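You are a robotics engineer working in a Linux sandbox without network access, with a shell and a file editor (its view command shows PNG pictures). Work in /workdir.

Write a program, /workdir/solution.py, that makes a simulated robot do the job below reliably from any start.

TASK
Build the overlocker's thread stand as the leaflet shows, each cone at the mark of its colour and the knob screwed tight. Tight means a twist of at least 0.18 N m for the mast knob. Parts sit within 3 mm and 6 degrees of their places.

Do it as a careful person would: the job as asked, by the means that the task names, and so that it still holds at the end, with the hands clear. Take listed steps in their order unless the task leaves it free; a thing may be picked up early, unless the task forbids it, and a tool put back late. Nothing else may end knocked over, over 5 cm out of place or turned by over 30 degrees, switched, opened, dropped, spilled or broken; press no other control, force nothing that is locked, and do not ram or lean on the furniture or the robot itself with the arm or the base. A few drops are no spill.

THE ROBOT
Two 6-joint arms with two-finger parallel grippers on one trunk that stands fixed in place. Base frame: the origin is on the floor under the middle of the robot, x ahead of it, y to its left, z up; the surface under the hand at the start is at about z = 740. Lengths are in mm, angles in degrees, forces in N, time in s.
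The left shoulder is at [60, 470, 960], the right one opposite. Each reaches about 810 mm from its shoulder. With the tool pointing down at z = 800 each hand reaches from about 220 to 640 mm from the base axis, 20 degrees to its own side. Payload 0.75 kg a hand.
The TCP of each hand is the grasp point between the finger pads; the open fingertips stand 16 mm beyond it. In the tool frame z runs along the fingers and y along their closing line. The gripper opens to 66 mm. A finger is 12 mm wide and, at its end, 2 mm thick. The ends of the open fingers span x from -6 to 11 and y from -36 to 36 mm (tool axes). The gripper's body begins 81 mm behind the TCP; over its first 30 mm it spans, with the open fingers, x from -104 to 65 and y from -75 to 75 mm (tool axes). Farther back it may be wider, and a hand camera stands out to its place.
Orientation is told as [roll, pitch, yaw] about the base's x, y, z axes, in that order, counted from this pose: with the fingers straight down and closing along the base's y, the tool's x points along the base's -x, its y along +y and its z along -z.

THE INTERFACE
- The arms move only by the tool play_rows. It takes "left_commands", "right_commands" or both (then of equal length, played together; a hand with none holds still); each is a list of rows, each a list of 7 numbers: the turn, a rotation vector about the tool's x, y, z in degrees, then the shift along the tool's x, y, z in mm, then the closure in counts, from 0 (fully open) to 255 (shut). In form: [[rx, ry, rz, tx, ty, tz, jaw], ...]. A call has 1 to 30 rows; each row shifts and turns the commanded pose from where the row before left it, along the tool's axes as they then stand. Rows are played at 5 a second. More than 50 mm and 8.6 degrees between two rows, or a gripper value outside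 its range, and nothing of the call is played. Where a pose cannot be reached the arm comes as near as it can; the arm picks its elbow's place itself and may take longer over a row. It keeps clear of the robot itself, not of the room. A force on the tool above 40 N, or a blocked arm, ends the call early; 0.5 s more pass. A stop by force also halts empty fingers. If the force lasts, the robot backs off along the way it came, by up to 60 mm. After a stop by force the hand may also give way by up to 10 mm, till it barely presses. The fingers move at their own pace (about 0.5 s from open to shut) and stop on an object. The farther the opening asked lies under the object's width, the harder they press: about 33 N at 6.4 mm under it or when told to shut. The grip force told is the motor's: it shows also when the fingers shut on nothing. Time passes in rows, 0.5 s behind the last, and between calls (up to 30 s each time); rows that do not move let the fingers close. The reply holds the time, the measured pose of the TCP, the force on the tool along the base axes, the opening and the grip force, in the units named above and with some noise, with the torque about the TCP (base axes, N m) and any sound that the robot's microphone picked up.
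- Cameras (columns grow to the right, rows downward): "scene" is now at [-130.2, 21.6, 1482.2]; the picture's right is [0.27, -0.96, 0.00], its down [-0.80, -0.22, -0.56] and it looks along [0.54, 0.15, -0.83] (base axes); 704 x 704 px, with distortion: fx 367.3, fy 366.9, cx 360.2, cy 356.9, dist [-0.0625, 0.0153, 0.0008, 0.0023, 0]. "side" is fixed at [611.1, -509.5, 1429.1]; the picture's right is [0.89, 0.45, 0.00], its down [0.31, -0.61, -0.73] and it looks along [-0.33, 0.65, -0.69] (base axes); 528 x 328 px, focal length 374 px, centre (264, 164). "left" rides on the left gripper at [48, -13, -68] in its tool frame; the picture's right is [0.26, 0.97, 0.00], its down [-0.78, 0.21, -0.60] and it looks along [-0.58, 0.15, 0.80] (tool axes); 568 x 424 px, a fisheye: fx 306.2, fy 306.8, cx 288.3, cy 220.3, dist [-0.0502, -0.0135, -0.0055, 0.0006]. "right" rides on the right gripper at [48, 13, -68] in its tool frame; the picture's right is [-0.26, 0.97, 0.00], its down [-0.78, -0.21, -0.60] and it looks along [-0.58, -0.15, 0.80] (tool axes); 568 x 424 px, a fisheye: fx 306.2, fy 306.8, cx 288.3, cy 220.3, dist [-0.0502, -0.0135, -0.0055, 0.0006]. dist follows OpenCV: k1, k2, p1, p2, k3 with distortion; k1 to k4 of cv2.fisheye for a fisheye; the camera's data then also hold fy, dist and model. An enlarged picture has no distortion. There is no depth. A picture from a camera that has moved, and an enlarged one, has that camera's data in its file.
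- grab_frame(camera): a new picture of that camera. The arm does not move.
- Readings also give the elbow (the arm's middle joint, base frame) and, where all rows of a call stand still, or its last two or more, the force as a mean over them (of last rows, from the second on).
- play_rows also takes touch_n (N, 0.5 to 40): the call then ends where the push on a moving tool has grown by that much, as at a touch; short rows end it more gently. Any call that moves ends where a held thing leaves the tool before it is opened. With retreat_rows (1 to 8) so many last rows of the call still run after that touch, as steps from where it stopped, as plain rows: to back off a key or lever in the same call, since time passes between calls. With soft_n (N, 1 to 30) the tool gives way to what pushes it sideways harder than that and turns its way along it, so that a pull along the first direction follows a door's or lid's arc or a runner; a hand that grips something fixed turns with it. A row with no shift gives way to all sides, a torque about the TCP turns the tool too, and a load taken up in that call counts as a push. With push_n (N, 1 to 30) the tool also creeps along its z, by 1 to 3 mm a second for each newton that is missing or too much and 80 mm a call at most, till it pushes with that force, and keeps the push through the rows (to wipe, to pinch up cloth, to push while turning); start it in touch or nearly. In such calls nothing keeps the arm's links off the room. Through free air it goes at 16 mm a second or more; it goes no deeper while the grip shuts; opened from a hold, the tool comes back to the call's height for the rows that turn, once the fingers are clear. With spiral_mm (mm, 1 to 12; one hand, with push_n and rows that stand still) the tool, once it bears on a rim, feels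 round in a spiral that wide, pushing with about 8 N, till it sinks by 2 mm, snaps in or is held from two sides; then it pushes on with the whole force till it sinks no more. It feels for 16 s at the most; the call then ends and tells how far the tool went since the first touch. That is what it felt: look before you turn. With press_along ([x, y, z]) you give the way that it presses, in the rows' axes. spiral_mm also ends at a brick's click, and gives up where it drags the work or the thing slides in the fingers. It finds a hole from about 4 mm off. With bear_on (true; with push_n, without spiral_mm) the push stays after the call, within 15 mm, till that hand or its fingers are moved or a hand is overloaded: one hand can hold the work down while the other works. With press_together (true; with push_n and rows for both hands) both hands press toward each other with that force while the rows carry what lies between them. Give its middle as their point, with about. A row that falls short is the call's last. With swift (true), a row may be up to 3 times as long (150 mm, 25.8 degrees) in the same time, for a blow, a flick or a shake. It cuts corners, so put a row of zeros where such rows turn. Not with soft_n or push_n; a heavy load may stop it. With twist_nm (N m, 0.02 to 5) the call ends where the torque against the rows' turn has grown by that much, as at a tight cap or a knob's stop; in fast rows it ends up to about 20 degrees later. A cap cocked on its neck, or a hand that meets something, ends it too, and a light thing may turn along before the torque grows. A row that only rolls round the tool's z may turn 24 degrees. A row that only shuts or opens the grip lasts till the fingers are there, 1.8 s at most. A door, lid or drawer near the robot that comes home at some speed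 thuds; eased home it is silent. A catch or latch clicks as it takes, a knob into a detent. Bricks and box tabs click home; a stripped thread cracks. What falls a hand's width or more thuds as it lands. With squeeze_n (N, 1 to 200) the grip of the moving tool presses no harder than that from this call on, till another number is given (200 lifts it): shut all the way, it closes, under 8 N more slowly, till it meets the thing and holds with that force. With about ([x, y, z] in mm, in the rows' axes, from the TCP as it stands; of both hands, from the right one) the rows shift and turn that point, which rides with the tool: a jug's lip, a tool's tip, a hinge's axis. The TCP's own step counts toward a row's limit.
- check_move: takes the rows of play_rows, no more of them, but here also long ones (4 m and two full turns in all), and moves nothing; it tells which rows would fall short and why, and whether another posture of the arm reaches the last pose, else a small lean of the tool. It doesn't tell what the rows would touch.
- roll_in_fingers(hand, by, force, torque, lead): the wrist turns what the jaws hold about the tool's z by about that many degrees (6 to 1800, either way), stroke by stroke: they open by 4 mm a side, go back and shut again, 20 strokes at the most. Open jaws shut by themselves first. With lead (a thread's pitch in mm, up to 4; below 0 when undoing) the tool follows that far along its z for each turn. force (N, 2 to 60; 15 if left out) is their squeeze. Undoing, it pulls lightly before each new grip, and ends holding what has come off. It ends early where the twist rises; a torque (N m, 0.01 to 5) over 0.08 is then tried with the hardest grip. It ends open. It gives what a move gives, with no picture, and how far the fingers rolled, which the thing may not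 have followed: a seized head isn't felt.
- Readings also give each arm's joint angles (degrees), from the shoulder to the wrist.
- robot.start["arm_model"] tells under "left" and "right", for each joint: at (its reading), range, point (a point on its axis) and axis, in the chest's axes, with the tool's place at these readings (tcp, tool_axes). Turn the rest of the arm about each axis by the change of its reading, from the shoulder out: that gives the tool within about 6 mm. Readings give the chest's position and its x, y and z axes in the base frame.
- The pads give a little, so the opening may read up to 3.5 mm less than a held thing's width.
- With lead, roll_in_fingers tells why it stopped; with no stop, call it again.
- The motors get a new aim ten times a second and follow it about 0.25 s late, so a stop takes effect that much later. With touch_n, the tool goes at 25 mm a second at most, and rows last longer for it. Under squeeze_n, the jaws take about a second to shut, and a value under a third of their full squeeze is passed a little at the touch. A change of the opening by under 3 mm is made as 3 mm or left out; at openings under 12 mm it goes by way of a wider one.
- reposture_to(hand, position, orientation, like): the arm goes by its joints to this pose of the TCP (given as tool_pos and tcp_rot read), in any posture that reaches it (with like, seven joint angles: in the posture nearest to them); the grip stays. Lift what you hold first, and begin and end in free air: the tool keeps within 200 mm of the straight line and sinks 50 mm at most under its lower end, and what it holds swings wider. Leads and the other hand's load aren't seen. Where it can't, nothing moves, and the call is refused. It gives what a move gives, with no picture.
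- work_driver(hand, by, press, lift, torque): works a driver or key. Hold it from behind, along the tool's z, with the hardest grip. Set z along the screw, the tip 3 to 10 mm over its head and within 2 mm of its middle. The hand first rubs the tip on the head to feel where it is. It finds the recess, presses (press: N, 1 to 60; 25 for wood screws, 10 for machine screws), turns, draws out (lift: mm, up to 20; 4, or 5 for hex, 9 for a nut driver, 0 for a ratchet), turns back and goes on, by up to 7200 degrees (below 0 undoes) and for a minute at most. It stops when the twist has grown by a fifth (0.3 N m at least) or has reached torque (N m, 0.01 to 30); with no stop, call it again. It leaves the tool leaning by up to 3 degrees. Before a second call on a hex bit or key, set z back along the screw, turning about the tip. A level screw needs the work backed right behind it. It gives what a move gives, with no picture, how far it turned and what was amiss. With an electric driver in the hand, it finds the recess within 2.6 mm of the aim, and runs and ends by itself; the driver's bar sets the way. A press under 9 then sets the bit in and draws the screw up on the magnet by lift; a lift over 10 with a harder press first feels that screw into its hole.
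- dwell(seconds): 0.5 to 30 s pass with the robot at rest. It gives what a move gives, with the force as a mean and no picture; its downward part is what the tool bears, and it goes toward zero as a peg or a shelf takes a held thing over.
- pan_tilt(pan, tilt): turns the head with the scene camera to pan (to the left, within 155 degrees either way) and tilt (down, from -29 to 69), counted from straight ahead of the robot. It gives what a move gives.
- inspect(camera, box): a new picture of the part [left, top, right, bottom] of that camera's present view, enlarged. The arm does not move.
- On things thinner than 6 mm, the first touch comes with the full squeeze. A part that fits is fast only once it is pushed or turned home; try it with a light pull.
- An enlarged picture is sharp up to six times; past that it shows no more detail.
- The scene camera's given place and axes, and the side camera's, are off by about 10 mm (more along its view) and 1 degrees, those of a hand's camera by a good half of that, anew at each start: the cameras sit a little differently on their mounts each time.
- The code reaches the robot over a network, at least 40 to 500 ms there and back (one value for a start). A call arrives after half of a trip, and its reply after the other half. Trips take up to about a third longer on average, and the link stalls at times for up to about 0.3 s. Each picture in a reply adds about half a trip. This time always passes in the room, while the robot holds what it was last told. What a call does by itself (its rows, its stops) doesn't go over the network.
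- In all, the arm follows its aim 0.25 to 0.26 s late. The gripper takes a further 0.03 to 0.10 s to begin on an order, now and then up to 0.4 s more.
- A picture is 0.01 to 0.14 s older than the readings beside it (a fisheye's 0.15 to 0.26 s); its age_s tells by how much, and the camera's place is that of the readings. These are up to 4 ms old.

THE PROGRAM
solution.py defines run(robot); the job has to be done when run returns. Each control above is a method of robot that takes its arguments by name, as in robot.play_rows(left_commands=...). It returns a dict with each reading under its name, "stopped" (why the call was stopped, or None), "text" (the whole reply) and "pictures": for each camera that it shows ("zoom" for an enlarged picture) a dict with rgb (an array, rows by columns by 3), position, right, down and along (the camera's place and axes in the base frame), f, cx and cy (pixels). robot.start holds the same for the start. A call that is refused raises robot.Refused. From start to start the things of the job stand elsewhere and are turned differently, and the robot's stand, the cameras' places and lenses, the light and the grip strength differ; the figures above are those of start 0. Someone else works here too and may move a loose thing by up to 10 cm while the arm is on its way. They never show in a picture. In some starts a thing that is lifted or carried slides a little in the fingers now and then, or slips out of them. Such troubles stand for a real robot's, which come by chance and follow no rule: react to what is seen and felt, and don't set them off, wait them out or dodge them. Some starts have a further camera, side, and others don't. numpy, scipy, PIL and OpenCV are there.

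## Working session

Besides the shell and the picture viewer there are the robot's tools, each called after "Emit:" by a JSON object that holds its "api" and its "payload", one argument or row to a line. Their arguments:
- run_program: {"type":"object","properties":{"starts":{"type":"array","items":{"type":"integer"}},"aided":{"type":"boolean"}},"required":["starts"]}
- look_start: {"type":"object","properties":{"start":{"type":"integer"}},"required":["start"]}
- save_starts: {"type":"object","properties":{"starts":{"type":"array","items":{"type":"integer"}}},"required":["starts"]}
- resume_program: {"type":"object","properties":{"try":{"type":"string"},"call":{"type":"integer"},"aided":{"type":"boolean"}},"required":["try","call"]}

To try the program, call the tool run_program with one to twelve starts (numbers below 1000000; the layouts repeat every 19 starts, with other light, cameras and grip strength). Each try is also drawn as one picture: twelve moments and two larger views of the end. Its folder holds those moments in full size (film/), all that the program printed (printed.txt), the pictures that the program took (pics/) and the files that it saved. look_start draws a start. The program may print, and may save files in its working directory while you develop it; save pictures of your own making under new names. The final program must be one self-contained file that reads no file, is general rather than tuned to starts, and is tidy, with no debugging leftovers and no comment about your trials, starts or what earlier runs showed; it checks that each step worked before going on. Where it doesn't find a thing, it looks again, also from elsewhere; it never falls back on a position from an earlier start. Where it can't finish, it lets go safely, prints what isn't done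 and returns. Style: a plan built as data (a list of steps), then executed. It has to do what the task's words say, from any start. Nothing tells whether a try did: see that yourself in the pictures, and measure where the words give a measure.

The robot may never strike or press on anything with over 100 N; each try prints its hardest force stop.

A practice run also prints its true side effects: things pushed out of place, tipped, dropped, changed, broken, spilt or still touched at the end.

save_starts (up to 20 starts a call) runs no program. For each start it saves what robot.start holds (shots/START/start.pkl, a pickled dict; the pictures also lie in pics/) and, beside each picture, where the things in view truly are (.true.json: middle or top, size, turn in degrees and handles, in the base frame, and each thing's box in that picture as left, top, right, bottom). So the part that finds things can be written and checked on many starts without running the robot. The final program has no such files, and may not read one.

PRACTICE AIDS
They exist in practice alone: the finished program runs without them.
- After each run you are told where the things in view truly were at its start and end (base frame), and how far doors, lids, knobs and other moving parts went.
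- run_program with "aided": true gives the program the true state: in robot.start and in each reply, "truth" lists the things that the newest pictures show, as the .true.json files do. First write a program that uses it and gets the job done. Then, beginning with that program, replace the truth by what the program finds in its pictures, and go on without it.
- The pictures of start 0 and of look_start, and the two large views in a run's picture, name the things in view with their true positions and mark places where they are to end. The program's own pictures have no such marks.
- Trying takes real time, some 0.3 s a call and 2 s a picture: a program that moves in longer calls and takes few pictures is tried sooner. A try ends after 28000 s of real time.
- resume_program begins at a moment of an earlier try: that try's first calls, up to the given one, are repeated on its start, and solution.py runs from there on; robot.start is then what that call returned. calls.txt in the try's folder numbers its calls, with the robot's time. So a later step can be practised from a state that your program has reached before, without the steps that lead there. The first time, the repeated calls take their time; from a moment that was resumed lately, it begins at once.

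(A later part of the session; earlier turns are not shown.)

Emit:
{"api": "run_program", "payload": {
  "starts": [115,125,129,130,131,132,116,124,126,136,139,147],
  "aided": true
}}

```text
start 115: the program ran to its end; ended at 1070 s after 650 calls; force stops 0; side effects: none; picture: runs/022_start115/film.png
truly, at the start (base frame, mm): foam pad middle [512.0, -80.0, 753.0], turned -90.0 degrees; centring insert middle [346.0, -224.0, 769.0], turned 86.0 degrees; yellow overlock cone middle [472.0, 395.0, 801.0], turned 177.0 degrees; foam pad middle [567.0, -160.0, 750.0], turned -37.0 degrees; centring insert middle [326.0, 3.0, 769.0], turned -5.0 degrees; green overlock cone middle [323.0, 471.0, 801.0], turned -77.0 degrees; foam pad middle [432.0, -245.0, 751.0], turned -92.0 degrees; centring insert middle [354.0, -115.0, 769.0], turned 148.0 degrees; red overlock cone middle [526.0, 505.0, 801.0], turned -173.0 degrees; foam pad middle [433.0, -163.0, 753.0], turned -123.0 degrees; centring insert middle [267.0, -145.0, 769.0], turned -90.0 degrees; blue overlock cone middle [397.0, 395.0, 801.0], turned -90.0 degrees; square mast middle [352.0, 154.0, 765.0], turned 178.0 degrees; thread guide bar middle [280.0, 155.0, 765.0], turned -90.0 degrees; mast knob middle [297.0, 375.0, 759.0], turned -90.0 degrees; thread stand board middle [392.0, 155.0, 749.0], turned -90.0 degrees
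truly, at the end (base frame, mm): foam pad middle [458.0, 278.0, 767.0], turned -148.0 degrees; centring insert middle [456.0, 32.0, 792.0], turned -47.0 degrees; yellow overlock cone middle [458.0, 278.0, 824.0], turned 167.0 degrees; foam pad middle [457.0, 32.0, 767.0], turned 48.0 degrees; centring insert middle [458.0, 278.0, 792.0], turned -43.0 degrees; green overlock cone middle [457.0, 202.0, 824.0], turned -135.0 degrees; foam pad middle [457.0, 107.0, 767.0], turned 89.0 degrees; centring insert middle [457.0, 108.0, 792.0], turned 73.0 degrees; red overlock cone middle [456.0, 108.0, 824.0], turned 127.0 degrees; foam pad middle [457.0, 204.0, 767.0], turned 118.0 degrees; centring insert middle [457.0, 203.0, 792.0], turned 75.0 degrees; blue overlock cone middle [457.0, 33.0, 824.0], turned 166.0 degrees; square mast middle [457.0, 155.0, 869.0], turned 4.0 degrees; thread guide bar middle [457.0, 155.0, 959.0], turned -93.0 degrees; mast knob middle [457.0, 155.0, 975.0], turned -171.0 degrees; thread stand board middle [392.0, 155.0, 749.0], turned -90.0 degrees

start 125: the program ran to its end; ended at 755 s after 510 calls; force stops 0; side effects: none; picture: runs/022_start125/film.png
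truly, at the start (base frame, mm): foam pad middle [473.0, 42.0, 753.0], turned 28.0 degrees; centring insert middle [299.0, 138.0, 769.0], turned 162.0 degrees; yellow overlock cone middle [372.0, 514.0, 801.0], turned -94.0 degrees; foam pad middle [467.0, -88.0, 753.0], turned 117.0 degrees; centring insert middle [390.0, -6.0, 769.0], turned 61.0 degrees; green overlock cone middle [295.0, 683.0, 801.0], turned -71.0 degrees; foam pad middle [303.0, 11.0, 753.0], turned 152.0 degrees; centring insert middle [217.0, 90.0, 769.0], turned -90.0 degrees; red overlock cone middle [391.0, 618.0, 801.0], turned 71.0 degrees; foam pad middle [360.0, -83.0, 753.0], turned 70.0 degrees; centring insert middle [217.0, 5.0, 769.0], turned -90.0 degrees; blue overlock cone middle [278.0, 588.0, 801.0], turned 174.0 degrees; square mast middle [302.0, 304.0, 765.0], turned 178.0 degrees; thread guide bar middle [230.0, 305.0, 765.0], turned -90.0 degrees; mast knob middle [260.0, 478.0, 759.0], turned -39.0 degrees; thread stand base middle [407.0, 305.0, 791.0], turned -90.0 degrees
truly, at the end (base frame, mm): foam pad middle [407.0, 352.0, 767.0], turned -91.0 degrees; centring insert middle [407.0, 428.0, 792.0], turned -137.0 degrees; yellow overlock cone middle [408.0, 428.0, 824.0], turned -63.0 degrees; foam pad middle [407.0, 182.0, 767.0], turned -76.0 degrees; centring insert middle [407.0, 182.0, 792.0], turned 75.0 degrees; green overlock cone middle [407.0, 352.0, 824.0], turned -162.0 degrees; foam pad middle [407.0, 428.0, 767.0], turned 106.0 degrees; centring insert middle [407.0, 353.0, 792.0], turned -151.0 degrees; red overlock cone middle [407.0, 256.0, 824.0], turned 22.0 degrees; foam pad middle [407.0, 257.0, 767.0], turned -95.0 degrees; centring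 insert middle [407.0, 257.0, 792.0], turned -151.0 degrees; blue overlock cone middle [408.0, 181.0, 824.0], turned 79.0 degrees; square mast middle [407.0, 305.0, 869.0], turned 0.0 degrees; thread guide bar middle [336.0, 277.0, 755.0], turned -89.0 degrees; mast knob middle [260.0, 478.0, 759.0], turned -39.0 degrees; thread stand base middle [407.0, 305.0, 791.0], turned -90.0 degrees
truly, parts that move: white sample box left lid wing turns from 90 (shut) to 0 (open) degrees: 0 at the start, 0 to 0 on the way, 0 at the end
the guide bar could not be fitted

start 129: the program ran to its end; ended at 1146 s after 578 calls; force stops 0; side effects: none; picture: runs/022_start129/film.png
truly, at the start (base frame, mm): foam pad middle [435.0, -16.0, 753.0], turned 105.0 degrees; centring insert middle [290.0, -25.0, 769.0], turned -11.0 degrees; yellow overlock cone middle [460.0, 416.0, 801.0], turned -164.0 degrees; foam pad middle [464.0, -193.0, 751.0], turned -168.0 degrees; centring insert middle [272.0, -94.0, 769.0], turned -46.0 degrees; green overlock cone middle [389.0, 580.0, 801.0], turned -34.0 degrees; foam pad middle [294.0, 52.0, 753.0], turned 14.0 degrees; centring insert middle [217.0, -10.0, 769.0], turned -90.0 degrees; red overlock cone middle [493.0, 527.0, 801.0], turned 57.0 degrees; foam pad middle [477.0, -107.0, 753.0], turned -164.0 degrees; centring insert middle [291.0, -172.0, 769.0], turned 20.0 degrees; blue overlock cone middle [320.0, 457.0, 801.0], turned -110.0 degrees; square mast middle [302.0, 204.0, 765.0], turned 178.0 degrees; thread guide bar middle [230.0, 205.0, 765.0], turned -90.0 degrees; mast knob middle [285.0, 344.0, 759.0], turned 4.0 degrees; thread stand base middle [407.0, 205.0, 791.0], turned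 -90.0 degrees
truly, at the end (base frame, mm): foam pad middle [407.0, 253.0, 767.0], turned -45.0 degrees; centring insert middle [407.0, 253.0, 792.0], turned 20.0 degrees; yellow overlock cone middle [407.0, 329.0, 824.0], turned 136.0 degrees; foam pad middle [407.0, 82.0, 767.0], turned 13.0 degrees; centring insert middle [407.0, 157.0, 792.0], turned -47.0 degrees; green overlock cone middle [408.0, 252.0, 824.0], turned -93.0 degrees; foam pad middle [407.0, 328.0, 767.0], turned 28.0 degrees; centring insert middle [407.0, 328.0, 792.0], turned -105.0 degrees; red overlock cone middle [408.0, 157.0, 824.0], turned 12.0 degrees; foam pad middle [407.0, 157.0, 767.0], turned -29.0 degrees; centring insert middle [407.0, 82.0, 792.0], turned 169.0 degrees; blue overlock cone middle [407.0, 81.0, 824.0], turned -170.0 degrees; square mast middle [407.0, 205.0, 869.0], turned 3.0 degrees; thread guide bar middle [407.0, 205.0, 959.0], turned -93.0 degrees; mast knob middle [407.0, 205.0, 975.0], turned -49.0 degrees; ribbon reel middle [567.0, -510.0, 749.0], turned -75.0 degrees

start 130: the program ran to its end; ended at 814 s after 544 calls; force stops 0; side effects: none; picture: runs/022_start130/film.png
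truly, at the start (base frame, mm): foam pad middle [293.0, 11.0, 753.0], turned -125.0 degrees; centring insert middle [298.0, -159.0, 769.0], turned 40.0 degrees; yellow overlock cone middle [464.0, 415.0, 801.0], turned -13.0 degrees; foam pad middle [506.0, -108.0, 752.0], turned 18.0 degrees; centring insert middle [395.0, -201.0, 765.0], turned -164.0 degrees; green overlock cone middle [266.0, 494.0, 801.0], turned -174.0 degrees; foam pad middle [353.0, -71.0, 753.0], turned -173.0 degrees; centring insert middle [217.0, -10.0, 769.0], turned -90.0 degrees; red overlock cone middle [379.0, 548.0, 801.0], turned -16.0 degrees; foam pad middle [450.0, -27.0, 753.0], turned 89.0 degrees; centring insert middle [217.0, -95.0, 769.0], turned -90.0 degrees; blue overlock cone middle [347.0, 445.0, 801.0], turned -90.0 degrees; square mast middle [302.0, 204.0, 765.0], turned 177.0 degrees; thread guide bar middle [230.0, 205.0, 765.0], turned -90.0 degrees; mast knob middle [247.0, 425.0, 759.0], turned -90.0 degrees; thread stand base middle [407.0, 205.0, 791.0], turned -90.0 degrees
truly, at the end (base frame, mm): foam pad middle [407.0, 327.0, 767.0], turned -168.0 degrees; centring insert middle [407.0, 158.0, 792.0], turned 0.0 degrees; yellow overlock cone middle [407.0, 327.0, 824.0], turned -73.0 degrees; foam pad middle [408.0, 82.0, 767.0], turned 103.0 degrees; centring insert middle [408.0, 82.0, 792.0], turned -16.0 degrees; green overlock cone middle [407.0, 252.0, 824.0], turned 157.0 degrees; foam pad middle [408.0, 252.0, 767.0], turned -30.0 degrees; centring insert middle [407.0, 328.0, 792.0], turned -104.0 degrees; red overlock cone middle [407.0, 158.0, 824.0], turned -90.0 degrees; foam pad middle [408.0, 157.0, 767.0], turned -135.0 degrees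; centring insert middle [407.0, 253.0, 792.0], turned 164.0 degrees; blue overlock cone middle [406.0, 82.0, 824.0], turned -134.0 degrees; square mast middle [407.0, 205.0, 869.0], turned 3.0 degrees; thread guide bar middle [407.0, 205.0, 959.0], turned -92.0 degrees; mast knob middle [407.0, 205.0, 975.0], turned -168.0 degrees; thread stand base middle [407.0, 205.0, 791.0], turned -90.0 degrees

start 131: the program ran to its end; ended at 979 s after 548 calls; force stops 0; side effects: none; picture: runs/022_start131/film.png
truly, at the start (base frame, mm): foam pad middle [512.0, 70.0, 753.0], turned -90.0 degrees; centring insert middle [322.0, 131.0, 769.0], turned -80.0 degrees; yellow overlock cone middle [481.0, 543.0, 801.0], turned 109.0 degrees; foam pad middle [568.0, -35.0, 750.0], turned 170.0 degrees; centring insert middle [345.0, -23.0, 769.0], turned 95.0 degrees; green overlock cone middle [400.0, 672.0, 801.0], turned -4.0 degrees; foam pad middle [418.0, 87.0, 753.0], turned -6.0 degrees; centring insert middle [347.0, -102.0, 765.0], turned -7.0 degrees; red overlock cone middle [492.0, 640.0, 801.0], turned -90.0 degrees; foam pad middle [475.0, -91.0, 752.0], turned 133.0 degrees; centring insert middle [267.0, 5.0, 769.0], turned -90.0 degrees; blue overlock cone middle [397.0, 545.0, 801.0], turned -90.0 degrees; square mast middle [352.0, 304.0, 765.0], turned 178.0 degrees; thread guide bar middle [280.0, 305.0, 765.0], turned -90.0 degrees; mast knob middle [312.0, 599.0, 759.0], turned 160.0 degrees; thread stand base middle [457.0, 305.0, 791.0], turned -90.0 degrees
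truly, at the end (base frame, mm): foam pad middle [457.0, 353.0, 767.0], turned 151.0 degrees; centring insert middle [457.0, 428.0, 792.0], turned -19.0 degrees; yellow overlock cone middle [456.0, 428.0, 824.0], turned 78.0 degrees; foam pad middle [458.0, 182.0, 767.0], turned 144.0 degrees; centring insert middle [457.0, 257.0, 792.0], turned 96.0 degrees; green overlock cone middle [458.0, 352.0, 824.0], turned -65.0 degrees; foam pad middle [457.0, 427.0, 767.0], turned 159.0 degrees; centring insert middle [458.0, 182.0, 792.0], turned 141.0 degrees; red overlock cone middle [457.0, 257.0, 824.0], turned -151.0 degrees; foam pad middle [458.0, 257.0, 767.0], turned -16.0 degrees; centring insert middle [457.0, 353.0, 792.0], turned -121.0 degrees; blue overlock cone middle [458.0, 183.0, 824.0], turned -165.0 degrees; square mast middle [457.0, 305.0, 869.0], turned 2.0 degrees; thread guide bar middle [457.0, 305.0, 959.0], turned -94.0 degrees; mast knob middle [457.0, 305.0, 975.0], turned 46.0 degrees; thread stand board middle [392.0, 305.0, 749.0], turned -90.0 degrees
truly, parts that move: white sample box left lid wing turns from 90 (shut) to 0 (open) degrees: 0 at the start, 0 to 0 on the way, 0 at the end

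start 132: the program ran to its end; ended at 786 s after 497 calls; force stops 0; side effects: none; picture: runs/022_start132/film.png
truly, at the start (base frame, mm): foam pad middle [483.0, 0.0, 753.0], turned -176.0 degrees; centring insert middle [292.0, 40.0, 769.0], turned -90.0 degrees; yellow overlock cone middle [441.0, 462.0, 801.0], turned -95.0 degrees; foam pad middle [439.0, -118.0, 753.0], turned -42.0 degrees; centring insert middle [292.0, -45.0, 769.0], turned -90.0 degrees; green overlock cone middle [271.0, 614.0, 801.0], turned 60.0 degrees; foam pad middle [364.0, 12.0, 753.0], turned 147.0 degrees; centring insert middle [217.0, 40.0, 769.0], turned -90.0 degrees; red overlock cone middle [476.0, 596.0, 801.0], turned 169.0 degrees; foam pad middle [320.0, -122.0, 753.0], turned -47.0 degrees; centring insert middle [217.0, -45.0, 769.0], turned -90.0 degrees; blue overlock cone middle [344.0, 513.0, 801.0], turned 95.0 degrees; square mast middle [302.0, 254.0, 765.0], turned 178.0 degrees; thread guide bar middle [230.0, 255.0, 765.0], turned -90.0 degrees; mast knob middle [247.0, 475.0, 759.0], turned -90.0 degrees; thread stand base middle [407.0, 255.0, 791.0], turned -90.0 degrees
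truly, at the end (base frame, mm): foam pad middle [407.0, 303.0, 767.0], turned -61.0 degrees; centring insert middle [407.0, 303.0, 792.0], turned -75.0 degrees; yellow overlock cone middle [406.0, 378.0, 824.0], turned -139.0 degrees; foam pad middle [406.0, 132.0, 767.0], turned -101.0 degrees; centring insert middle [407.0, 132.0, 792.0], turned -74.0 degrees; green overlock cone middle [408.0, 302.0, 824.0], turned -30.0 degrees; foam pad middle [407.0, 378.0, 767.0], turned 43.0 degrees; centring insert middle [407.0, 378.0, 792.0], turned -105.0 degrees; red overlock cone middle [408.0, 208.0, 824.0], turned 125.0 degrees; foam pad middle [407.0, 207.0, 767.0], turned 95.0 degrees; centring insert middle [407.0, 208.0, 792.0], turned 31.0 degrees; blue overlock cone middle [407.0, 132.0, 824.0], turned 21.0 degrees; square mast middle [407.0, 255.0, 869.0], turned 2.0 degrees; thread guide bar middle [407.0, 255.0, 959.0], turned -93.0 degrees; mast knob middle [407.0, 255.0, 975.0], turned 112.0 degrees; thread stand base middle [407.0, 255.0, 791.0], turned -90.0 degrees
truly, parts that move: white sample box left lid wing turns from 90 (shut) to 0 (open) degrees: 0 at the start, 0 to 0 on the way, 0 at the end

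start 116: the program ran to its end; ended at 1078 s after 695 calls; force stops 0; side effects: none; picture: runs/022_start116/film.png
truly, at the start (base frame, mm): foam pad middle [462.0, -30.0, 753.0], turned -90.0 degrees; centring insert middle [352.0, -198.0, 766.0], turned -39.0 degrees; yellow overlock cone middle [486.0, 490.0, 801.0], turned 179.0 degrees; foam pad middle [422.0, -104.0, 753.0], turned 13.0 degrees; centring insert middle [332.0, -106.0, 769.0], turned 33.0 degrees; green overlock cone middle [276.0, 676.0, 763.0], turned -12.0 degrees; foam pad middle [375.0, -30.0, 753.0], turned -90.0 degrees; centring insert middle [253.0, 1.0, 769.0], turned -64.0 degrees; red overlock cone middle [393.0, 551.0, 801.0], turned 37.0 degrees; foam pad middle [432.0, -199.0, 750.0], turned 14.0 degrees; centring insert middle [217.0, -95.0, 769.0], turned -90.0 degrees; blue overlock cone middle [287.0, 492.0, 801.0], turned 126.0 degrees; square mast middle [302.0, 204.0, 765.0], turned 177.0 degrees; thread guide bar middle [230.0, 205.0, 765.0], turned -90.0 degrees; mast knob middle [247.0, 425.0, 759.0], turned -90.0 degrees; thread stand base middle [407.0, 205.0, 791.0], turned -90.0 degrees
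truly, at the end (base frame, mm): foam pad middle [408.0, 253.0, 767.0], turned 44.0 degrees; centring insert middle [407.0, 82.0, 792.0], turned 121.0 degrees; yellow overlock cone middle [408.0, 328.0, 824.0], turned 150.0 degrees; foam pad middle [407.0, 157.0, 767.0], turned -18.0 degrees; centring insert middle [408.0, 156.0, 792.0], turned 2.0 degrees; green overlock cone middle [408.0, 251.0, 824.0], turned 15.0 degrees; foam pad middle [408.0, 328.0, 767.0], turned 164.0 degrees; centring insert middle [407.0, 328.0, 792.0], turned -49.0 degrees; red overlock cone middle [407.0, 157.0, 824.0], turned -24.0 degrees; foam pad middle [407.0, 82.0, 767.0], turned -151.0 degrees; centring insert middle [408.0, 253.0, 792.0], turned 165.0 degrees; blue overlock cone middle [407.0, 82.0, 824.0], turned 50.0 degrees; square mast middle [407.0, 205.0, 869.0], turned 3.0 degrees; thread guide bar middle [407.0, 205.0, 959.0], turned -93.0 degrees; mast knob middle [407.0, 205.0, 975.0], turned 155.0 degrees; ribbon reel middle [567.0, -510.0, 749.0], turned -75.0 degrees

start 124: the program ran to its end; ended at 1253 s after 847 calls; force stops 0; side effects: none; picture: runs/022_start124/film.png
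truly, at the start (base frame, mm): foam pad middle [505.0, -193.0, 753.0], turned 80.0 degrees; centring insert middle [285.0, -263.0, 769.0], turned -35.0 degrees; yellow overlock cone middle [479.0, 334.0, 801.0], turned 1.0 degrees; foam pad middle [505.0, -271.0, 753.0], turned 86.0 degrees; centring insert middle [292.0, -195.0, 769.0], turned -90.0 degrees; green overlock cone middle [392.0, 452.0, 801.0], turned -150.0 degrees; foam pad middle [387.0, -125.0, 753.0], turned 176.0 degrees; centring insert middle [252.0, -90.0, 769.0], turned -90.0 degrees; red overlock cone middle [588.0, 466.0, 764.0], turned -29.0 degrees; foam pad middle [407.0, -206.0, 753.0], turned 20.0 degrees; centring insert middle [217.0, -195.0, 769.0], turned -90.0 degrees; blue overlock cone middle [357.0, 365.0, 801.0], turned 87.0 degrees; square mast middle [302.0, 104.0, 765.0], turned 176.0 degrees; thread guide bar middle [230.0, 105.0, 765.0], turned -90.0 degrees; mast knob middle [302.0, 246.0, 759.0], turned 179.0 degrees; thread stand base middle [407.0, 105.0, 791.0], turned -90.0 degrees
truly, at the end (base frame, mm): foam pad middle [407.0, 57.0, 767.0], turned -4.0 degrees; centring insert middle [407.0, -19.0, 792.0], turned 86.0 degrees; yellow overlock cone middle [407.0, 227.0, 824.0], turned 15.0 degrees; foam pad middle [407.0, -19.0, 767.0], turned -66.0 degrees; centring insert middle [407.0, 56.0, 792.0], turned 30.0 degrees; green overlock cone middle [408.0, 151.0, 824.0], turned 133.0 degrees; foam pad middle [407.0, 228.0, 767.0], turned -93.0 degrees; centring insert middle [407.0, 227.0, 792.0], turned 0.0 degrees; red overlock cone middle [407.0, 55.0, 824.0], turned 18.0 degrees; foam pad middle [407.0, 152.0, 767.0], turned -62.0 degrees; centring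 insert middle [407.0, 152.0, 792.0], turned -47.0 degrees; blue overlock cone middle [406.0, -19.0, 824.0], turned -18.0 degrees; square mast middle [407.0, 105.0, 869.0], turned 3.0 degrees; thread guide bar middle [407.0, 105.0, 959.0], turned -92.0 degrees; mast knob middle [407.0, 105.0, 975.0], turned 39.0 degrees; ribbon reel middle [567.0, -610.0, 749.0], turned -75.0 degrees

start 126: the program ran to its end; ended at 1191 s after 697 calls; force stops 0; side effects: none; picture: runs/022_start126/film.png
truly, at the start (base frame, mm): foam pad middle [494.0, -59.0, 753.0], turned -75.0 degrees; centring insert middle [295.0, -87.0, 769.0], turned 148.0 degrees; yellow overlock cone middle [496.0, 509.0, 801.0], turned 75.0 degrees; foam pad middle [514.0, -151.0, 751.0], turned -179.0 degrees; centring insert middle [292.0, -172.0, 769.0], turned 165.0 degrees; green overlock cone middle [325.0, 677.0, 763.0], turned 30.0 degrees; foam pad middle [375.0, -30.0, 753.0], turned -90.0 degrees; centring insert middle [275.0, 12.0, 769.0], turned -11.0 degrees; red overlock cone middle [468.0, 686.0, 763.0], turned -170.0 degrees; foam pad middle [375.0, -120.0, 753.0], turned -90.0 degrees; centring insert middle [374.0, -202.0, 765.0], turned 98.0 degrees; blue overlock cone middle [307.0, 456.0, 801.0], turned -92.0 degrees; square mast middle [302.0, 204.0, 765.0], turned 175.0 degrees; thread guide bar middle [230.0, 205.0, 765.0], turned -90.0 degrees; mast knob middle [241.0, 450.0, 759.0], turned 96.0 degrees; thread stand base middle [407.0, 205.0, 791.0], turned -90.0 degrees
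truly, at the end (base frame, mm): foam pad middle [406.0, 156.0, 767.0], turned -151.0 degrees; centring insert middle [406.0, 251.0, 792.0], turned 132.0 degrees; yellow overlock cone middle [407.0, 327.0, 824.0], turned 59.0 degrees; foam pad middle [405.0, 80.0, 767.0], turned -86.0 degrees; centring insert middle [406.0, 156.0, 792.0], turned 120.0 degrees; green overlock cone middle [406.0, 251.0, 824.0], turned -29.0 degrees; foam pad middle [407.0, 326.0, 767.0], turned 133.0 degrees; centring insert middle [407.0, 326.0, 792.0], turned 2.0 degrees; red overlock cone middle [404.0, 156.0, 824.0], turned 150.0 degrees; foam pad middle [406.0, 251.0, 767.0], turned 44.0 degrees; centring insert middle [405.0, 81.0, 792.0], turned -129.0 degrees; blue overlock cone middle [406.0, 81.0, 824.0], turned -151.0 degrees; square mast middle [406.0, 203.0, 869.0], turned 3.0 degrees; thread guide bar middle [406.0, 203.0, 959.0], turned -93.0 degrees; mast knob middle [406.0, 203.0, 975.0], turned 37.0 degrees; thread stand base middle [406.0, 203.0, 791.0], turned -91.0 degrees

start 136: the program ran to its end; ended at 1073 s after 616 calls; force stops 0; side effects: none; picture: runs/022_start136/film.png
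truly, at the start (base frame, mm): foam pad middle [462.0, 70.0, 753.0], turned -90.0 degrees; centring insert middle [324.0, 161.0, 769.0], turned 88.0 degrees; yellow overlock cone middle [428.0, 552.0, 801.0], turned -157.0 degrees; foam pad middle [455.0, -65.0, 753.0], turned 83.0 degrees; centring insert middle [286.0, -36.0, 769.0], turned 91.0 degrees; green overlock cone middle [347.0, 640.0, 801.0], turned -90.0 degrees; foam pad middle [375.0, 70.0, 753.0], turned -90.0 degrees; centring insert middle [217.0, 90.0, 769.0], turned -90.0 degrees; red overlock cone middle [554.0, 764.0, 763.0], turned -33.0 degrees; foam pad middle [363.0, -59.0, 753.0], turned -134.0 degrees; centring insert middle [217.0, 5.0, 769.0], turned -90.0 degrees; blue overlock cone middle [347.0, 545.0, 801.0], turned -90.0 degrees; square mast middle [302.0, 304.0, 765.0], turned 176.0 degrees; thread guide bar middle [230.0, 305.0, 765.0], turned -90.0 degrees; mast knob middle [319.0, 452.0, 759.0], turned -42.0 degrees; thread stand base middle [407.0, 305.0, 791.0], turned -90.0 degrees
truly, at the end (base frame, mm): foam pad middle [407.0, 352.0, 767.0], turned -15.0 degrees; centring insert middle [407.0, 427.0, 792.0], turned -135.0 degrees; yellow overlock cone middle [407.0, 427.0, 824.0], turned 177.0 degrees; foam pad middle [407.0, 182.0, 767.0], turned -75.0 degrees; centring insert middle [407.0, 182.0, 792.0], turned 105.0 degrees; green overlock cone middle [407.0, 352.0, 824.0], turned 150.0 degrees; foam pad middle [407.0, 428.0, 767.0], turned 75.0 degrees; centring insert middle [407.0, 352.0, 792.0], turned -150.0 degrees; red overlock cone middle [407.0, 258.0, 824.0], turned 45.0 degrees; foam pad middle [407.0, 257.0, 767.0], turned -14.0 degrees; centring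 insert middle [407.0, 256.0, 792.0], turned -135.0 degrees; blue overlock cone middle [407.0, 181.0, 824.0], turned -166.0 degrees; square mast middle [407.0, 305.0, 869.0], turned 3.0 degrees; thread guide bar middle [407.0, 305.0, 959.0], turned -93.0 degrees; mast knob middle [407.0, 305.0, 975.0], turned 178.0 degrees; thread stand base middle [407.0, 305.0, 791.0], turned -90.0 degrees
truly, parts that move: white sample box left lid wing turns from 90 (shut) to 0 (open) degrees: 0 at the start, 0 to 0 on the way, 0 at the end

start 139: the program ran to its end; ended at 960 s after 631 calls; force stops 0; side effects: none; picture: runs/022_start139/film.png
truly, at the start (base frame, mm): foam pad middle [462.0, 70.0, 753.0], turned -90.0 degrees; centring insert middle [304.0, 141.0, 769.0], turned 14.0 degrees; yellow overlock cone middle [442.0, 545.0, 801.0], turned -90.0 degrees; foam pad middle [510.0, -22.0, 751.0], turned -136.0 degrees; centring insert middle [306.0, 40.0, 769.0], turned 177.0 degrees; green overlock cone middle [400.0, 684.0, 801.0], turned 148.0 degrees; foam pad middle [375.0, 70.0, 753.0], turned -90.0 degrees; centring insert middle [303.0, -64.0, 769.0], turned 56.0 degrees; red overlock cone middle [593.0, 655.0, 764.0], turned 108.0 degrees; foam pad middle [409.0, -28.0, 753.0], turned -157.0 degrees; centring insert middle [217.0, 5.0, 769.0], turned -90.0 degrees; blue overlock cone middle [367.0, 591.0, 801.0], turned 79.0 degrees; square mast middle [302.0, 304.0, 765.0], turned 177.0 degrees; thread guide bar middle [230.0, 305.0, 765.0], turned -90.0 degrees; mast knob middle [279.0, 476.0, 759.0], turned 51.0 degrees; thread stand base middle [407.0, 305.0, 791.0], turned -90.0 degrees
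truly, at the end (base frame, mm): foam pad middle [408.0, 353.0, 767.0], turned 126.0 degrees; centring insert middle [407.0, 427.0, 792.0], turned 114.0 degrees; yellow overlock cone middle [408.0, 428.0, 824.0], turned -106.0 degrees; foam pad middle [407.0, 182.0, 767.0], turned -15.0 degrees; centring insert middle [407.0, 257.0, 792.0], turned 177.0 degrees; green overlock cone middle [408.0, 352.0, 824.0], turned 73.0 degrees; foam pad middle [407.0, 428.0, 767.0], turned -31.0 degrees; centring insert middle [407.0, 183.0, 792.0], turned 68.0 degrees; red overlock cone middle [406.0, 258.0, 824.0], turned 149.0 degrees; foam pad middle [408.0, 257.0, 767.0], turned 56.0 degrees; centring insert middle [408.0, 353.0, 792.0], turned -152.0 degrees; blue overlock cone middle [406.0, 183.0, 824.0], turned 3.0 degrees; square mast middle [407.0, 305.0, 869.0], turned 2.0 degrees; thread guide bar middle [407.0, 305.0, 959.0], turned -93.0 degrees; mast knob middle [407.0, 305.0, 975.0], turned -80.0 degrees; thread stand base middle [407.0, 305.0, 791.0], turned -90.0 degrees
truly, parts that move: white sample box lid flap turns from 90 (shut) to 0 (open) degrees: 0 at the start, 0 to 0 on the way, 0 at the end; white sample box left lid wing turns from 90 (shut) to 0 (open) degrees: 0 at the start, 0 to 0 on the way, 0 at the end

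start 147: the program ran to its end; ended at 1023 s after 607 calls; force stops 0; side effects: none; picture: runs/022_start147/film.png
truly, at the start (base frame, mm): foam pad middle [566.0, -111.0, 750.0], turned -89.0 degrees; centring insert middle [342.0, -60.0, 769.0], turned -90.0 degrees; yellow overlock cone middle [508.0, 374.0, 801.0], turned -141.0 degrees; foam pad middle [556.0, -189.0, 752.0], turned 103.0 degrees; centring insert middle [325.0, -144.0, 769.0], turned 8.0 degrees; green overlock cone middle [368.0, 523.0, 801.0], turned 17.0 degrees; foam pad middle [425.0, -80.0, 753.0], turned -90.0 degrees; centring insert middle [312.0, -252.0, 765.0], turned -7.0 degrees; red overlock cone middle [513.0, 639.0, 763.0], turned 171.0 degrees; foam pad middle [405.0, -216.0, 753.0], turned -153.0 degrees; centring insert middle [267.0, -145.0, 769.0], turned -90.0 degrees; blue overlock cone middle [381.0, 390.0, 801.0], turned 24.0 degrees; square mast middle [352.0, 154.0, 765.0], turned 176.0 degrees; thread guide bar middle [280.0, 155.0, 765.0], turned -90.0 degrees; mast knob middle [310.0, 329.0, 759.0], turned 17.0 degrees; thread stand board middle [392.0, 155.0, 749.0], turned -90.0 degrees
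truly, at the end (base frame, mm): foam pad middle [457.0, 106.0, 767.0], turned 46.0 degrees; centring insert middle [457.0, 277.0, 792.0], turned -59.0 degrees; yellow overlock cone middle [458.0, 277.0, 824.0], turned -110.0 degrees; foam pad middle [458.0, 32.0, 767.0], turned -166.0 degrees; centring insert middle [457.0, 107.0, 792.0], turned 7.0 degrees; green overlock cone middle [457.0, 201.0, 824.0], turned -58.0 degrees; foam pad middle [457.0, 278.0, 767.0], turned 61.0 degrees; centring insert middle [458.0, 31.0, 792.0], turned 96.0 degrees; red overlock cone middle [456.0, 107.0, 824.0], turned 121.0 degrees; foam pad middle [457.0, 203.0, 767.0], turned 89.0 degrees; centring insert middle [457.0, 202.0, 792.0], turned -98.0 degrees; blue overlock cone middle [457.0, 32.0, 824.0], turned -81.0 degrees; square mast middle [457.0, 155.0, 869.0], turned 3.0 degrees; thread guide bar middle [457.0, 155.0, 959.0], turned -93.0 degrees; mast knob middle [457.0, 155.0, 975.0], turned -51.0 degrees; thread stand board middle [392.0, 155.0, 749.0], turned -90.0 degrees
```

```bash
cd /workdir/dev; python3 rep.py 022
```

```text
== 022_start115 216 73 84 74 59 41 35 42 34 32 39 39 56 31 146 ['1070 cpu 64.32']
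   s0 t103 bar:LOST | s0 t201 foam pad: the fingers missed the foam pad | s4 t530 centring insert: the fingers did not get round the centring insert | s10 t760 picked False red cone
== 022_start116 105 45 69 43 36 37 35 41 34 67 32 35 43 29 361 ['1078 cpu 60.07']
   s14 t723 knob: the fingers missed the knob | s14 t737x5 knob:LOST | s14 t920 knob: not found: knob
== 022_start124 138 63 206 99 37 112 38 32 35 80 64 37 47 34 161 ['1252 cpu 73.98']
   s2 t325 foam pad: the foam pad has turned in the hand | s3 t499 foam pad: the foam pad has turned in the hand | s5 t675 centring insert: the centring insert has turned in the hand | s9 t841 STOP the held thing left the tool | s9 t841 green cone: the left arm was stopped on its way | s9 t862 cone:LOST | s9 t862 picked False green cone
== 022_start125 118 42 38 74 33 32 33 29 81 32 34 32 42 ['755 cpu 73.20']
   s8 t469 STOP the held thing left the tool | s8 t469 yellow cone: the left arm was stopped on its way | s13 t691 STOP the held thing left the tool | s13 t691 TEXT ['heard: thud'] | s13 t691 guide bar: the left arm was stopped on its way | s13 t712x9 guide bar: no way to carry it | s13 t750 GAVE UP the guide bar could not be fitted
== 022_start126 124 46 52 56 42 38 39 43 35 282 79 36 44 33 174 ['1191 cpu 73.43']
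   s6 t426 picked False centring insert | s9 t578x11 cone:LOST | s9 t578x11 picked False green cone | s10 t828 picked False red cone | s14 t1018 picked False knob
== 022_start129 164 52 135 54 49 46 45 49 50 44 42 47 65 42 178 ['1146 cpu 56.59']
   s2 t327 foam pad: the foam pad does not show in the hand | s2 t357 confirm False foam pad
== 022_start130 101 38 35 44 36 34 31 47 33 61 30 31 39 28 161 ['814 cpu 55.54']
   s0 t108 bar:LOST | s9 t474 STOP the held thing left the tool | s9 t474 TEXT ['heard: thud'] | s9 t474 green cone: the left arm was stopped on its way | s14 t655 picked False knob
== 022_start131 138 50 77 88 35 40 41 38 34 35 37 37 48 36 169 ['979 cpu 59.94']
   
== 022_start132 100 46 41 35 42 34 36 33 33 32 34 34 40 32 146 ['786 cpu 48.31']
   s14 t759 STOP the held thing left the tool
== 022_start136 183 44 38 48 54 35 38 36 109 40 109 36 46 38 152 ['1073 cpu 99.45']
   s0 t171 insert:LOST | s4 t379 insert:LOST | s4 t379 picked False centring insert | s8 t553 STOP the held thing left the tool | s8 t553 yellow cone: the left arm was stopped on its way | s8 t583 confirm False yellow cone | s10 t705 STOP the held thing left the tool | s10 t705 red cone: the left arm was stopped on its way | s13 t876 guide bar: no way to carry it
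== 022_start139 146 44 92 44 66 36 30 34 29 31 72 37 53 39 145 ['960 cpu 73.43']
   s2 t284 foam pad: the foam pad has turned in the hand | s4 t394 centring insert: the fingers missed the centring insert
== 022_start147 140 84 76 49 40 38 73 41 39 32 69 39 46 31 156 ['1023 cpu 64.93']
   s6 t505 centring insert: the fingers missed the centring insert | s14 t995 STOP the held thing left the tool
```

```bash
cd /workdir; ls; ls dev; wc -l src/*.py; cat dev/opts.py; cat dev/devrun.py
```

```text
dev
pics
runs
shots
solution.py
src
start0
__pycache__
ba.py
bagn.py
build.py
conv.py
cover.py
cover2.py
cover3.py
det.py
devlog.py
devrun.py
dv.py
explore1.py
explore2.py
explore3.py
explore4.py
explore5.py
explore6.py
explore7.py
explore8.py
explore9.py
fake.py
fing.py
fr.py
fric.py
fric2.py
fric3.py
fric4.py
fric5.py
fric6.py
fricsets.pkl
geo.py
harness.py
kin0.py
lib.py
m0.pkl
m1.pkl
mont.py
mstat.py
opts.py
ov.py
pad1.py
pad2.py
poses0.pkl
rep.py
self1.py
self2.py
src_ctx5
t1.py
t10.py
t11.py
t12.py
t13.py
t14.py
t15.py
t2.py
t20.py
t21.py
t22.py
t23.py
t24.py
t25.py
t26.py
t27.py
t28.py
t29.py
t3.py
t30.py
t4.py
t5.py
t6.py
t7.py
t8.py
t9.py
v0.py
w.py
  115 src/a_geom.py
  236 src/b_vision.py
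  184 src/c_shapes.py
  200 src/d_arm.py
   96 src/e_calib.py
  105 src/f_scene.py
  237 src/g_parts.py
  216 src/h_cell.py
  297 src/i_handling.py
  246 src/j_job.py
 1932 total
STOP=99
import sys; sys.path.insert(0,"/workdir/dev")
def run(robot):
    import harness
    harness.run(robot,globals())
```

```bash
cd /workdir; cat src/j_job.py
```

```text
# ---------------------------------------------------------------- the job

STROKE, PLAY = 160.0, 8.3
SNUG, TIGHT = 0.2, 0.3
CLEAR_OF_KNOB = 48.0
STOCK = [*CONES.values(), KNOBS, *[PADS] * 4, BARS, *[INSERTS] * 4, MASTS]


@dataclass
class Step:
    """A part goes down by depth to its place, y along the stand and z over its base.

    It has found its way in once it is test deep, and is to end within slack of its place.
    """

    kind: Kind
    y: float
    z: float
    depth: float
    test: float = 8.0
    slack: float = 3.0


BAR_STEP = Step(BARS, 0, 190, 23, 17, 8)


def plan_for(colours):
    """The leaflet's steps, for the colours of the marks at the spindles."""
    return ([Step(PADS, y, 0, SPINDLE_TOP) for y in SPINDLES]
            + [Step(INSERTS, y, PAD.height, SPINDLE_TOP - PAD.height) for y in SPINDLES]
            + [Step(CONES[colour], y, PAD.height, SPINDLE_TOP - PAD.height) for y, colour in zip(SPINDLES, colours)]
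            + [Step(MASTS, 0, 0, SOCKET_TOP), BAR_STEP, Step(KNOBS, 0, 202, 11, 5.5)])


class Fitter(Handler):
    """Carries out the steps of the plan."""

    def __init__(self, cell):
        super().__init__(cell)
        self.bar = next(part for part in self.scene.parts if part.kind is BARS)
        self.lean = np.zeros(3)

    def place(self, step):
        return self.scene.stand @ shift((0, step.y, step.z))

    def off_place(self, part, step):
        """Where a part is, seen from the step's place."""
        return (inv(self.place(step)) @ (part.holder.T @ part.held if part.holder else part.T))[:3, 3]

    def on_stud(self, part, step):
        x, y, z = self.off_place(part, step)
        return part.kind is KNOBS and np.hypot(x, y) < 9 and abs(z) < step.depth + 5

    def advance(self, step):
        """Takes the step's part one leg on; True once it is in its place."""
        self.cell.survey()
        loose = [part for part in self.scene.parts if part.kind is step.kind and not part.placed]
        if self.on_stud(loose[0], step):
            return self.tighten(loose[0], step)
        part, arm, grip, via = self.choose(loose, step)
        if not self.pick(arm, part, grip):
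            return False
        self.lift(arm, step)
        part.failed = ()
        if via is not None:
            self.set_down(arm, via)
            return False
        self.mate(arm, lambda: self.place(step) @ shift(self.lean), step.depth, step.test)
        if step.kind is KNOBS:
            arm.roll(STROKE, 15, twist_nm=SNUG)
            self.release(arm)
            return False
        self.seat(arm, self.lined_up(arm, self.place(step)))
        self.release(arm)
        return self.confirm(part, step, arm)

    def choose(self, loose, step):
        """One of the loose parts, and the arm, the grip and the stopover for its next leg."""
        for part in sorted(loose, key=lambda part: (size(self.off_place(part, step)[:2]) > 35,
                                                    size(part.middle - self.arms[0].shoulder))):
            leg = self.plan(part, self.place(step), step.depth + 14)
            if leg:
                return part, *leg
        for part in loose:
            part.sure = 1
        raise Setback("no way to carry it")

    def lift(self, arm, step):
        """Lifts the load off the table, or out of its place."""
        foot = self.off_place(arm.load, step)
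        rise = step.depth + 14 - foot[2] if size(foot[:2]) < 20 else min(35, OVERHEAD - arm.T[2, 3])
        if rise > 0:
            self.carry(arm, shift(rise * Z) @ arm.T, 12, free=False)

    def measure(self, arm):
        """Also measures, for the knob, how far the mast's top leans in the play of its socket."""
        view = super().measure(arm)
        if arm.load.kind is KNOBS:
            seen = self.sight(arm, self.bar, self.place(BAR_STEP), view)
            self.lean = gap(self.place(BAR_STEP), seen.T)[3:] * (1, 1, 0) * seen.good(0.7)
        return view

    def tighten(self, knob, step):
        """Turns the knob down its thread, stroke by stroke, until it is down and stands up to a firm twist."""
        arm = min(self.arms, key=lambda arm: size(knob.middle - arm.shoulder))
        over = arm.ik(shift(28 * Z) @ self.place(step) @ KNOBS.grips[0], strict=False)
        self.cell.move(arm, np.r_[over[:5], arm.joints[5]], CLEAR_OF_KNOB)
        arm.rest()
        resisted, restarts = False, 0
        for _ in range(18):
            self.locate_knob(arm, knob, step)
            if resisted and self.off_place(knob, step)[2] > 4 and restarts < 2:
                restarts += 1
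                self.regrip(arm, knob, step, STROKE, 15)
                arm.roll(-STROKE, 15)
            else:
                self.regrip(arm, knob, step, -STROKE, 200 if resisted else 15)
                if resisted and "torque" in (arm.roll(70 - STROKE, 2, twist_nm=TIGHT) or ""):
                    return self.square_up(arm, step)
            resisted = arm.roll(STROKE, 15, twist_nm=SNUG)
            arm.rest(CLEAR_OF_KNOB, 3)
            self.let_go(arm)
        raise Setback("it does not come tight")

    def locate_knob(self, arm, knob, step):
        seen = self.sight(arm, knob, self.place(step) @ shift(np.clip(self.off_place(knob, step)[2], 0, 6) * Z))
        if not seen.good(0.55, 12):
            knob.sure = 0
            raise Setback("it is not on its stud")
        knob.T = self.place(step) @ shift(np.clip(gap(self.place(step), seen.T)[3:], (-6, -6, 0), (6, 6, 7)))

    def regrip(self, arm, knob, step, turn, squeeze):
        """Turns the open fingers to the start of a stroke, and shuts them on the knob again."""
        arm.roll(turn, 23.5)
        upright = swing(arm.T[:3, 2], -Z) @ arm.T[:3, :3]
        arm.settle(pose(upright, at(knob.T, KNOBS.grips[0][:3, 3])), 1.5, 3, slack=2)
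        self.take(arm, knob, squeeze)
        self.right_mast(arm, step, 1.8)

    def right_mast(self, arm, step, tolerance):
        """Sets the mast upright by the knob."""
        goal = self.place(step) @ shift(min(self.off_place(arm.load, step)[2], 6) * Z)
        arm.settle(self.lined_up(arm, goal), tolerance, 2, arm.load.held[:3, 3], slack=4, learn=False)

    def square_up(self, arm, step):
        """Turns the mast and the bar back from the end of their play, lets go, and checks how they stand."""
        knob = arm.load
        arm.roll(arm.q[5] * arm.sense - PLAY, 2)
        self.right_mast(arm, step, 0.9)
        self.release(arm)
        arm.rest()
        bar = self.sight(arm, self.bar, self.place(BAR_STEP))
        askew = bar.good() and abs(gap(self.place(BAR_STEP), bar.T)[2]) > 5
        return not askew and self.confirm(knob, step, arm)

    def sight(self, arm, part, T, view=None):
        """Fits a part that should sit on the stand at T, or on a leaning mast near it, to a picture."""
        if view is None:
            view = self.cell.picture(arm)
            self.cell.sight_stand(arm, view)
        self.cell.mask(arm, view, part)
        starts = [T @ pose(rot(turn * Z)) for turn in (range(-10, 7, 2) if part.kind is BARS else (0,))]
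        if part.kind in (BARS, KNOBS):
            shifts = grid(span(7, 1), span(7, 1), (0,))
            T = max((best_shift(view, part.shape.outline, start, shifts, 2.5) for start in starts), key=merit).T
        seen = fit([view], part.shape.outline, T, (2, 2, 3, 2, 2, 3), 10, noise=0.7)
        return seen if looks_like(view, self.cell.whites[arm], part.kind, seen.T) else Fit(T)

    def confirm(self, part, step, arm=None):
        """Looks, if need be from several sides, whether the part sits in its place."""
        tried = []
        for _ in range(3):
            arm = arm or self.cell.look_at(at(self.place(step), part.shape.middle), 240, tried)
            if arm:
                arm.rest()
                seen = self.sight(arm, part, self.place(step))
                off = gap(self.place(step), seen.T)
                part.sure = 2 * seen.good(0.6)
                part.placed = part.sure > 0 and size(off[3:5]) < step.slack and abs(off[5]) < 3 and size(off[:2]) < 5
                if part.sure:
                    part.T = self.place(step) if part.placed else seen.T
                if part.placed:
                    break
            arm = None
        return part.placed

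    def recover(self, step):
        """Frees the hands after a setback; True if the step's part has come to sit in its place."""
        for arm in self.arms:
            arm.bias = np.zeros(6)
            arm.rest()
            if not self.holds(arm):
                self.back_off(arm)
            elif self.on_stud(arm.load, step):
                self.release(arm)
            else:
                self.lift(arm, step)
                self.put_away(arm)
        lost = [part for part in self.scene.known() if part.kind is step.kind and not part.sure]
        return step.kind is not KNOBS and any(size(self.off_place(part, step)[:2]) < 20 and self.confirm(part, step)
                                              for part in lost)

    def perform(self, step):
        """Works at a step until its part is seen in its place."""
        action = self.advance
        for _ in range(20):
            try:
                if action(step):
                    return
                action = self.advance
            except Setback as setback:
                print(f"{step.kind.name}: {setback}")
                action = self.recover
        raise Setback(f"the {step.kind.name} could not be fitted")

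    def clear_hands(self):
        """Lets go of whatever is still held, on the nearest ground, and takes both hands away."""
        for arm in self.arms:
            with suppress(Setback):
                if self.holds(arm):
                    self.put_away(arm)
            with suppress(Setback):
                if self.holds(arm):
                    self.lower_until_touch(arm)
                    self.release(arm)
            with suppress(Setback):
                self.back_off(arm)
                self.cell.park(arm)


def run(robot):
    cell = Cell(robot)
    try:
        cell.prepare(STOCK)
    except Setback as setback:
        print(f"Nothing is built: {setback}.")
        return
    fitter, plan = Fitter(cell), plan_for(cell.scene.colours)
    try:
        while plan:
            fitter.perform(plan[0])
            plan.pop(0)
        print("The thread stand is built and its knob is tight.")
    except Setback as setback:
        print(f"Stopped: {setback}. Not fitted: {', '.join(step.kind.name for step in plan)}.")
    fitter.clear_hands()
```

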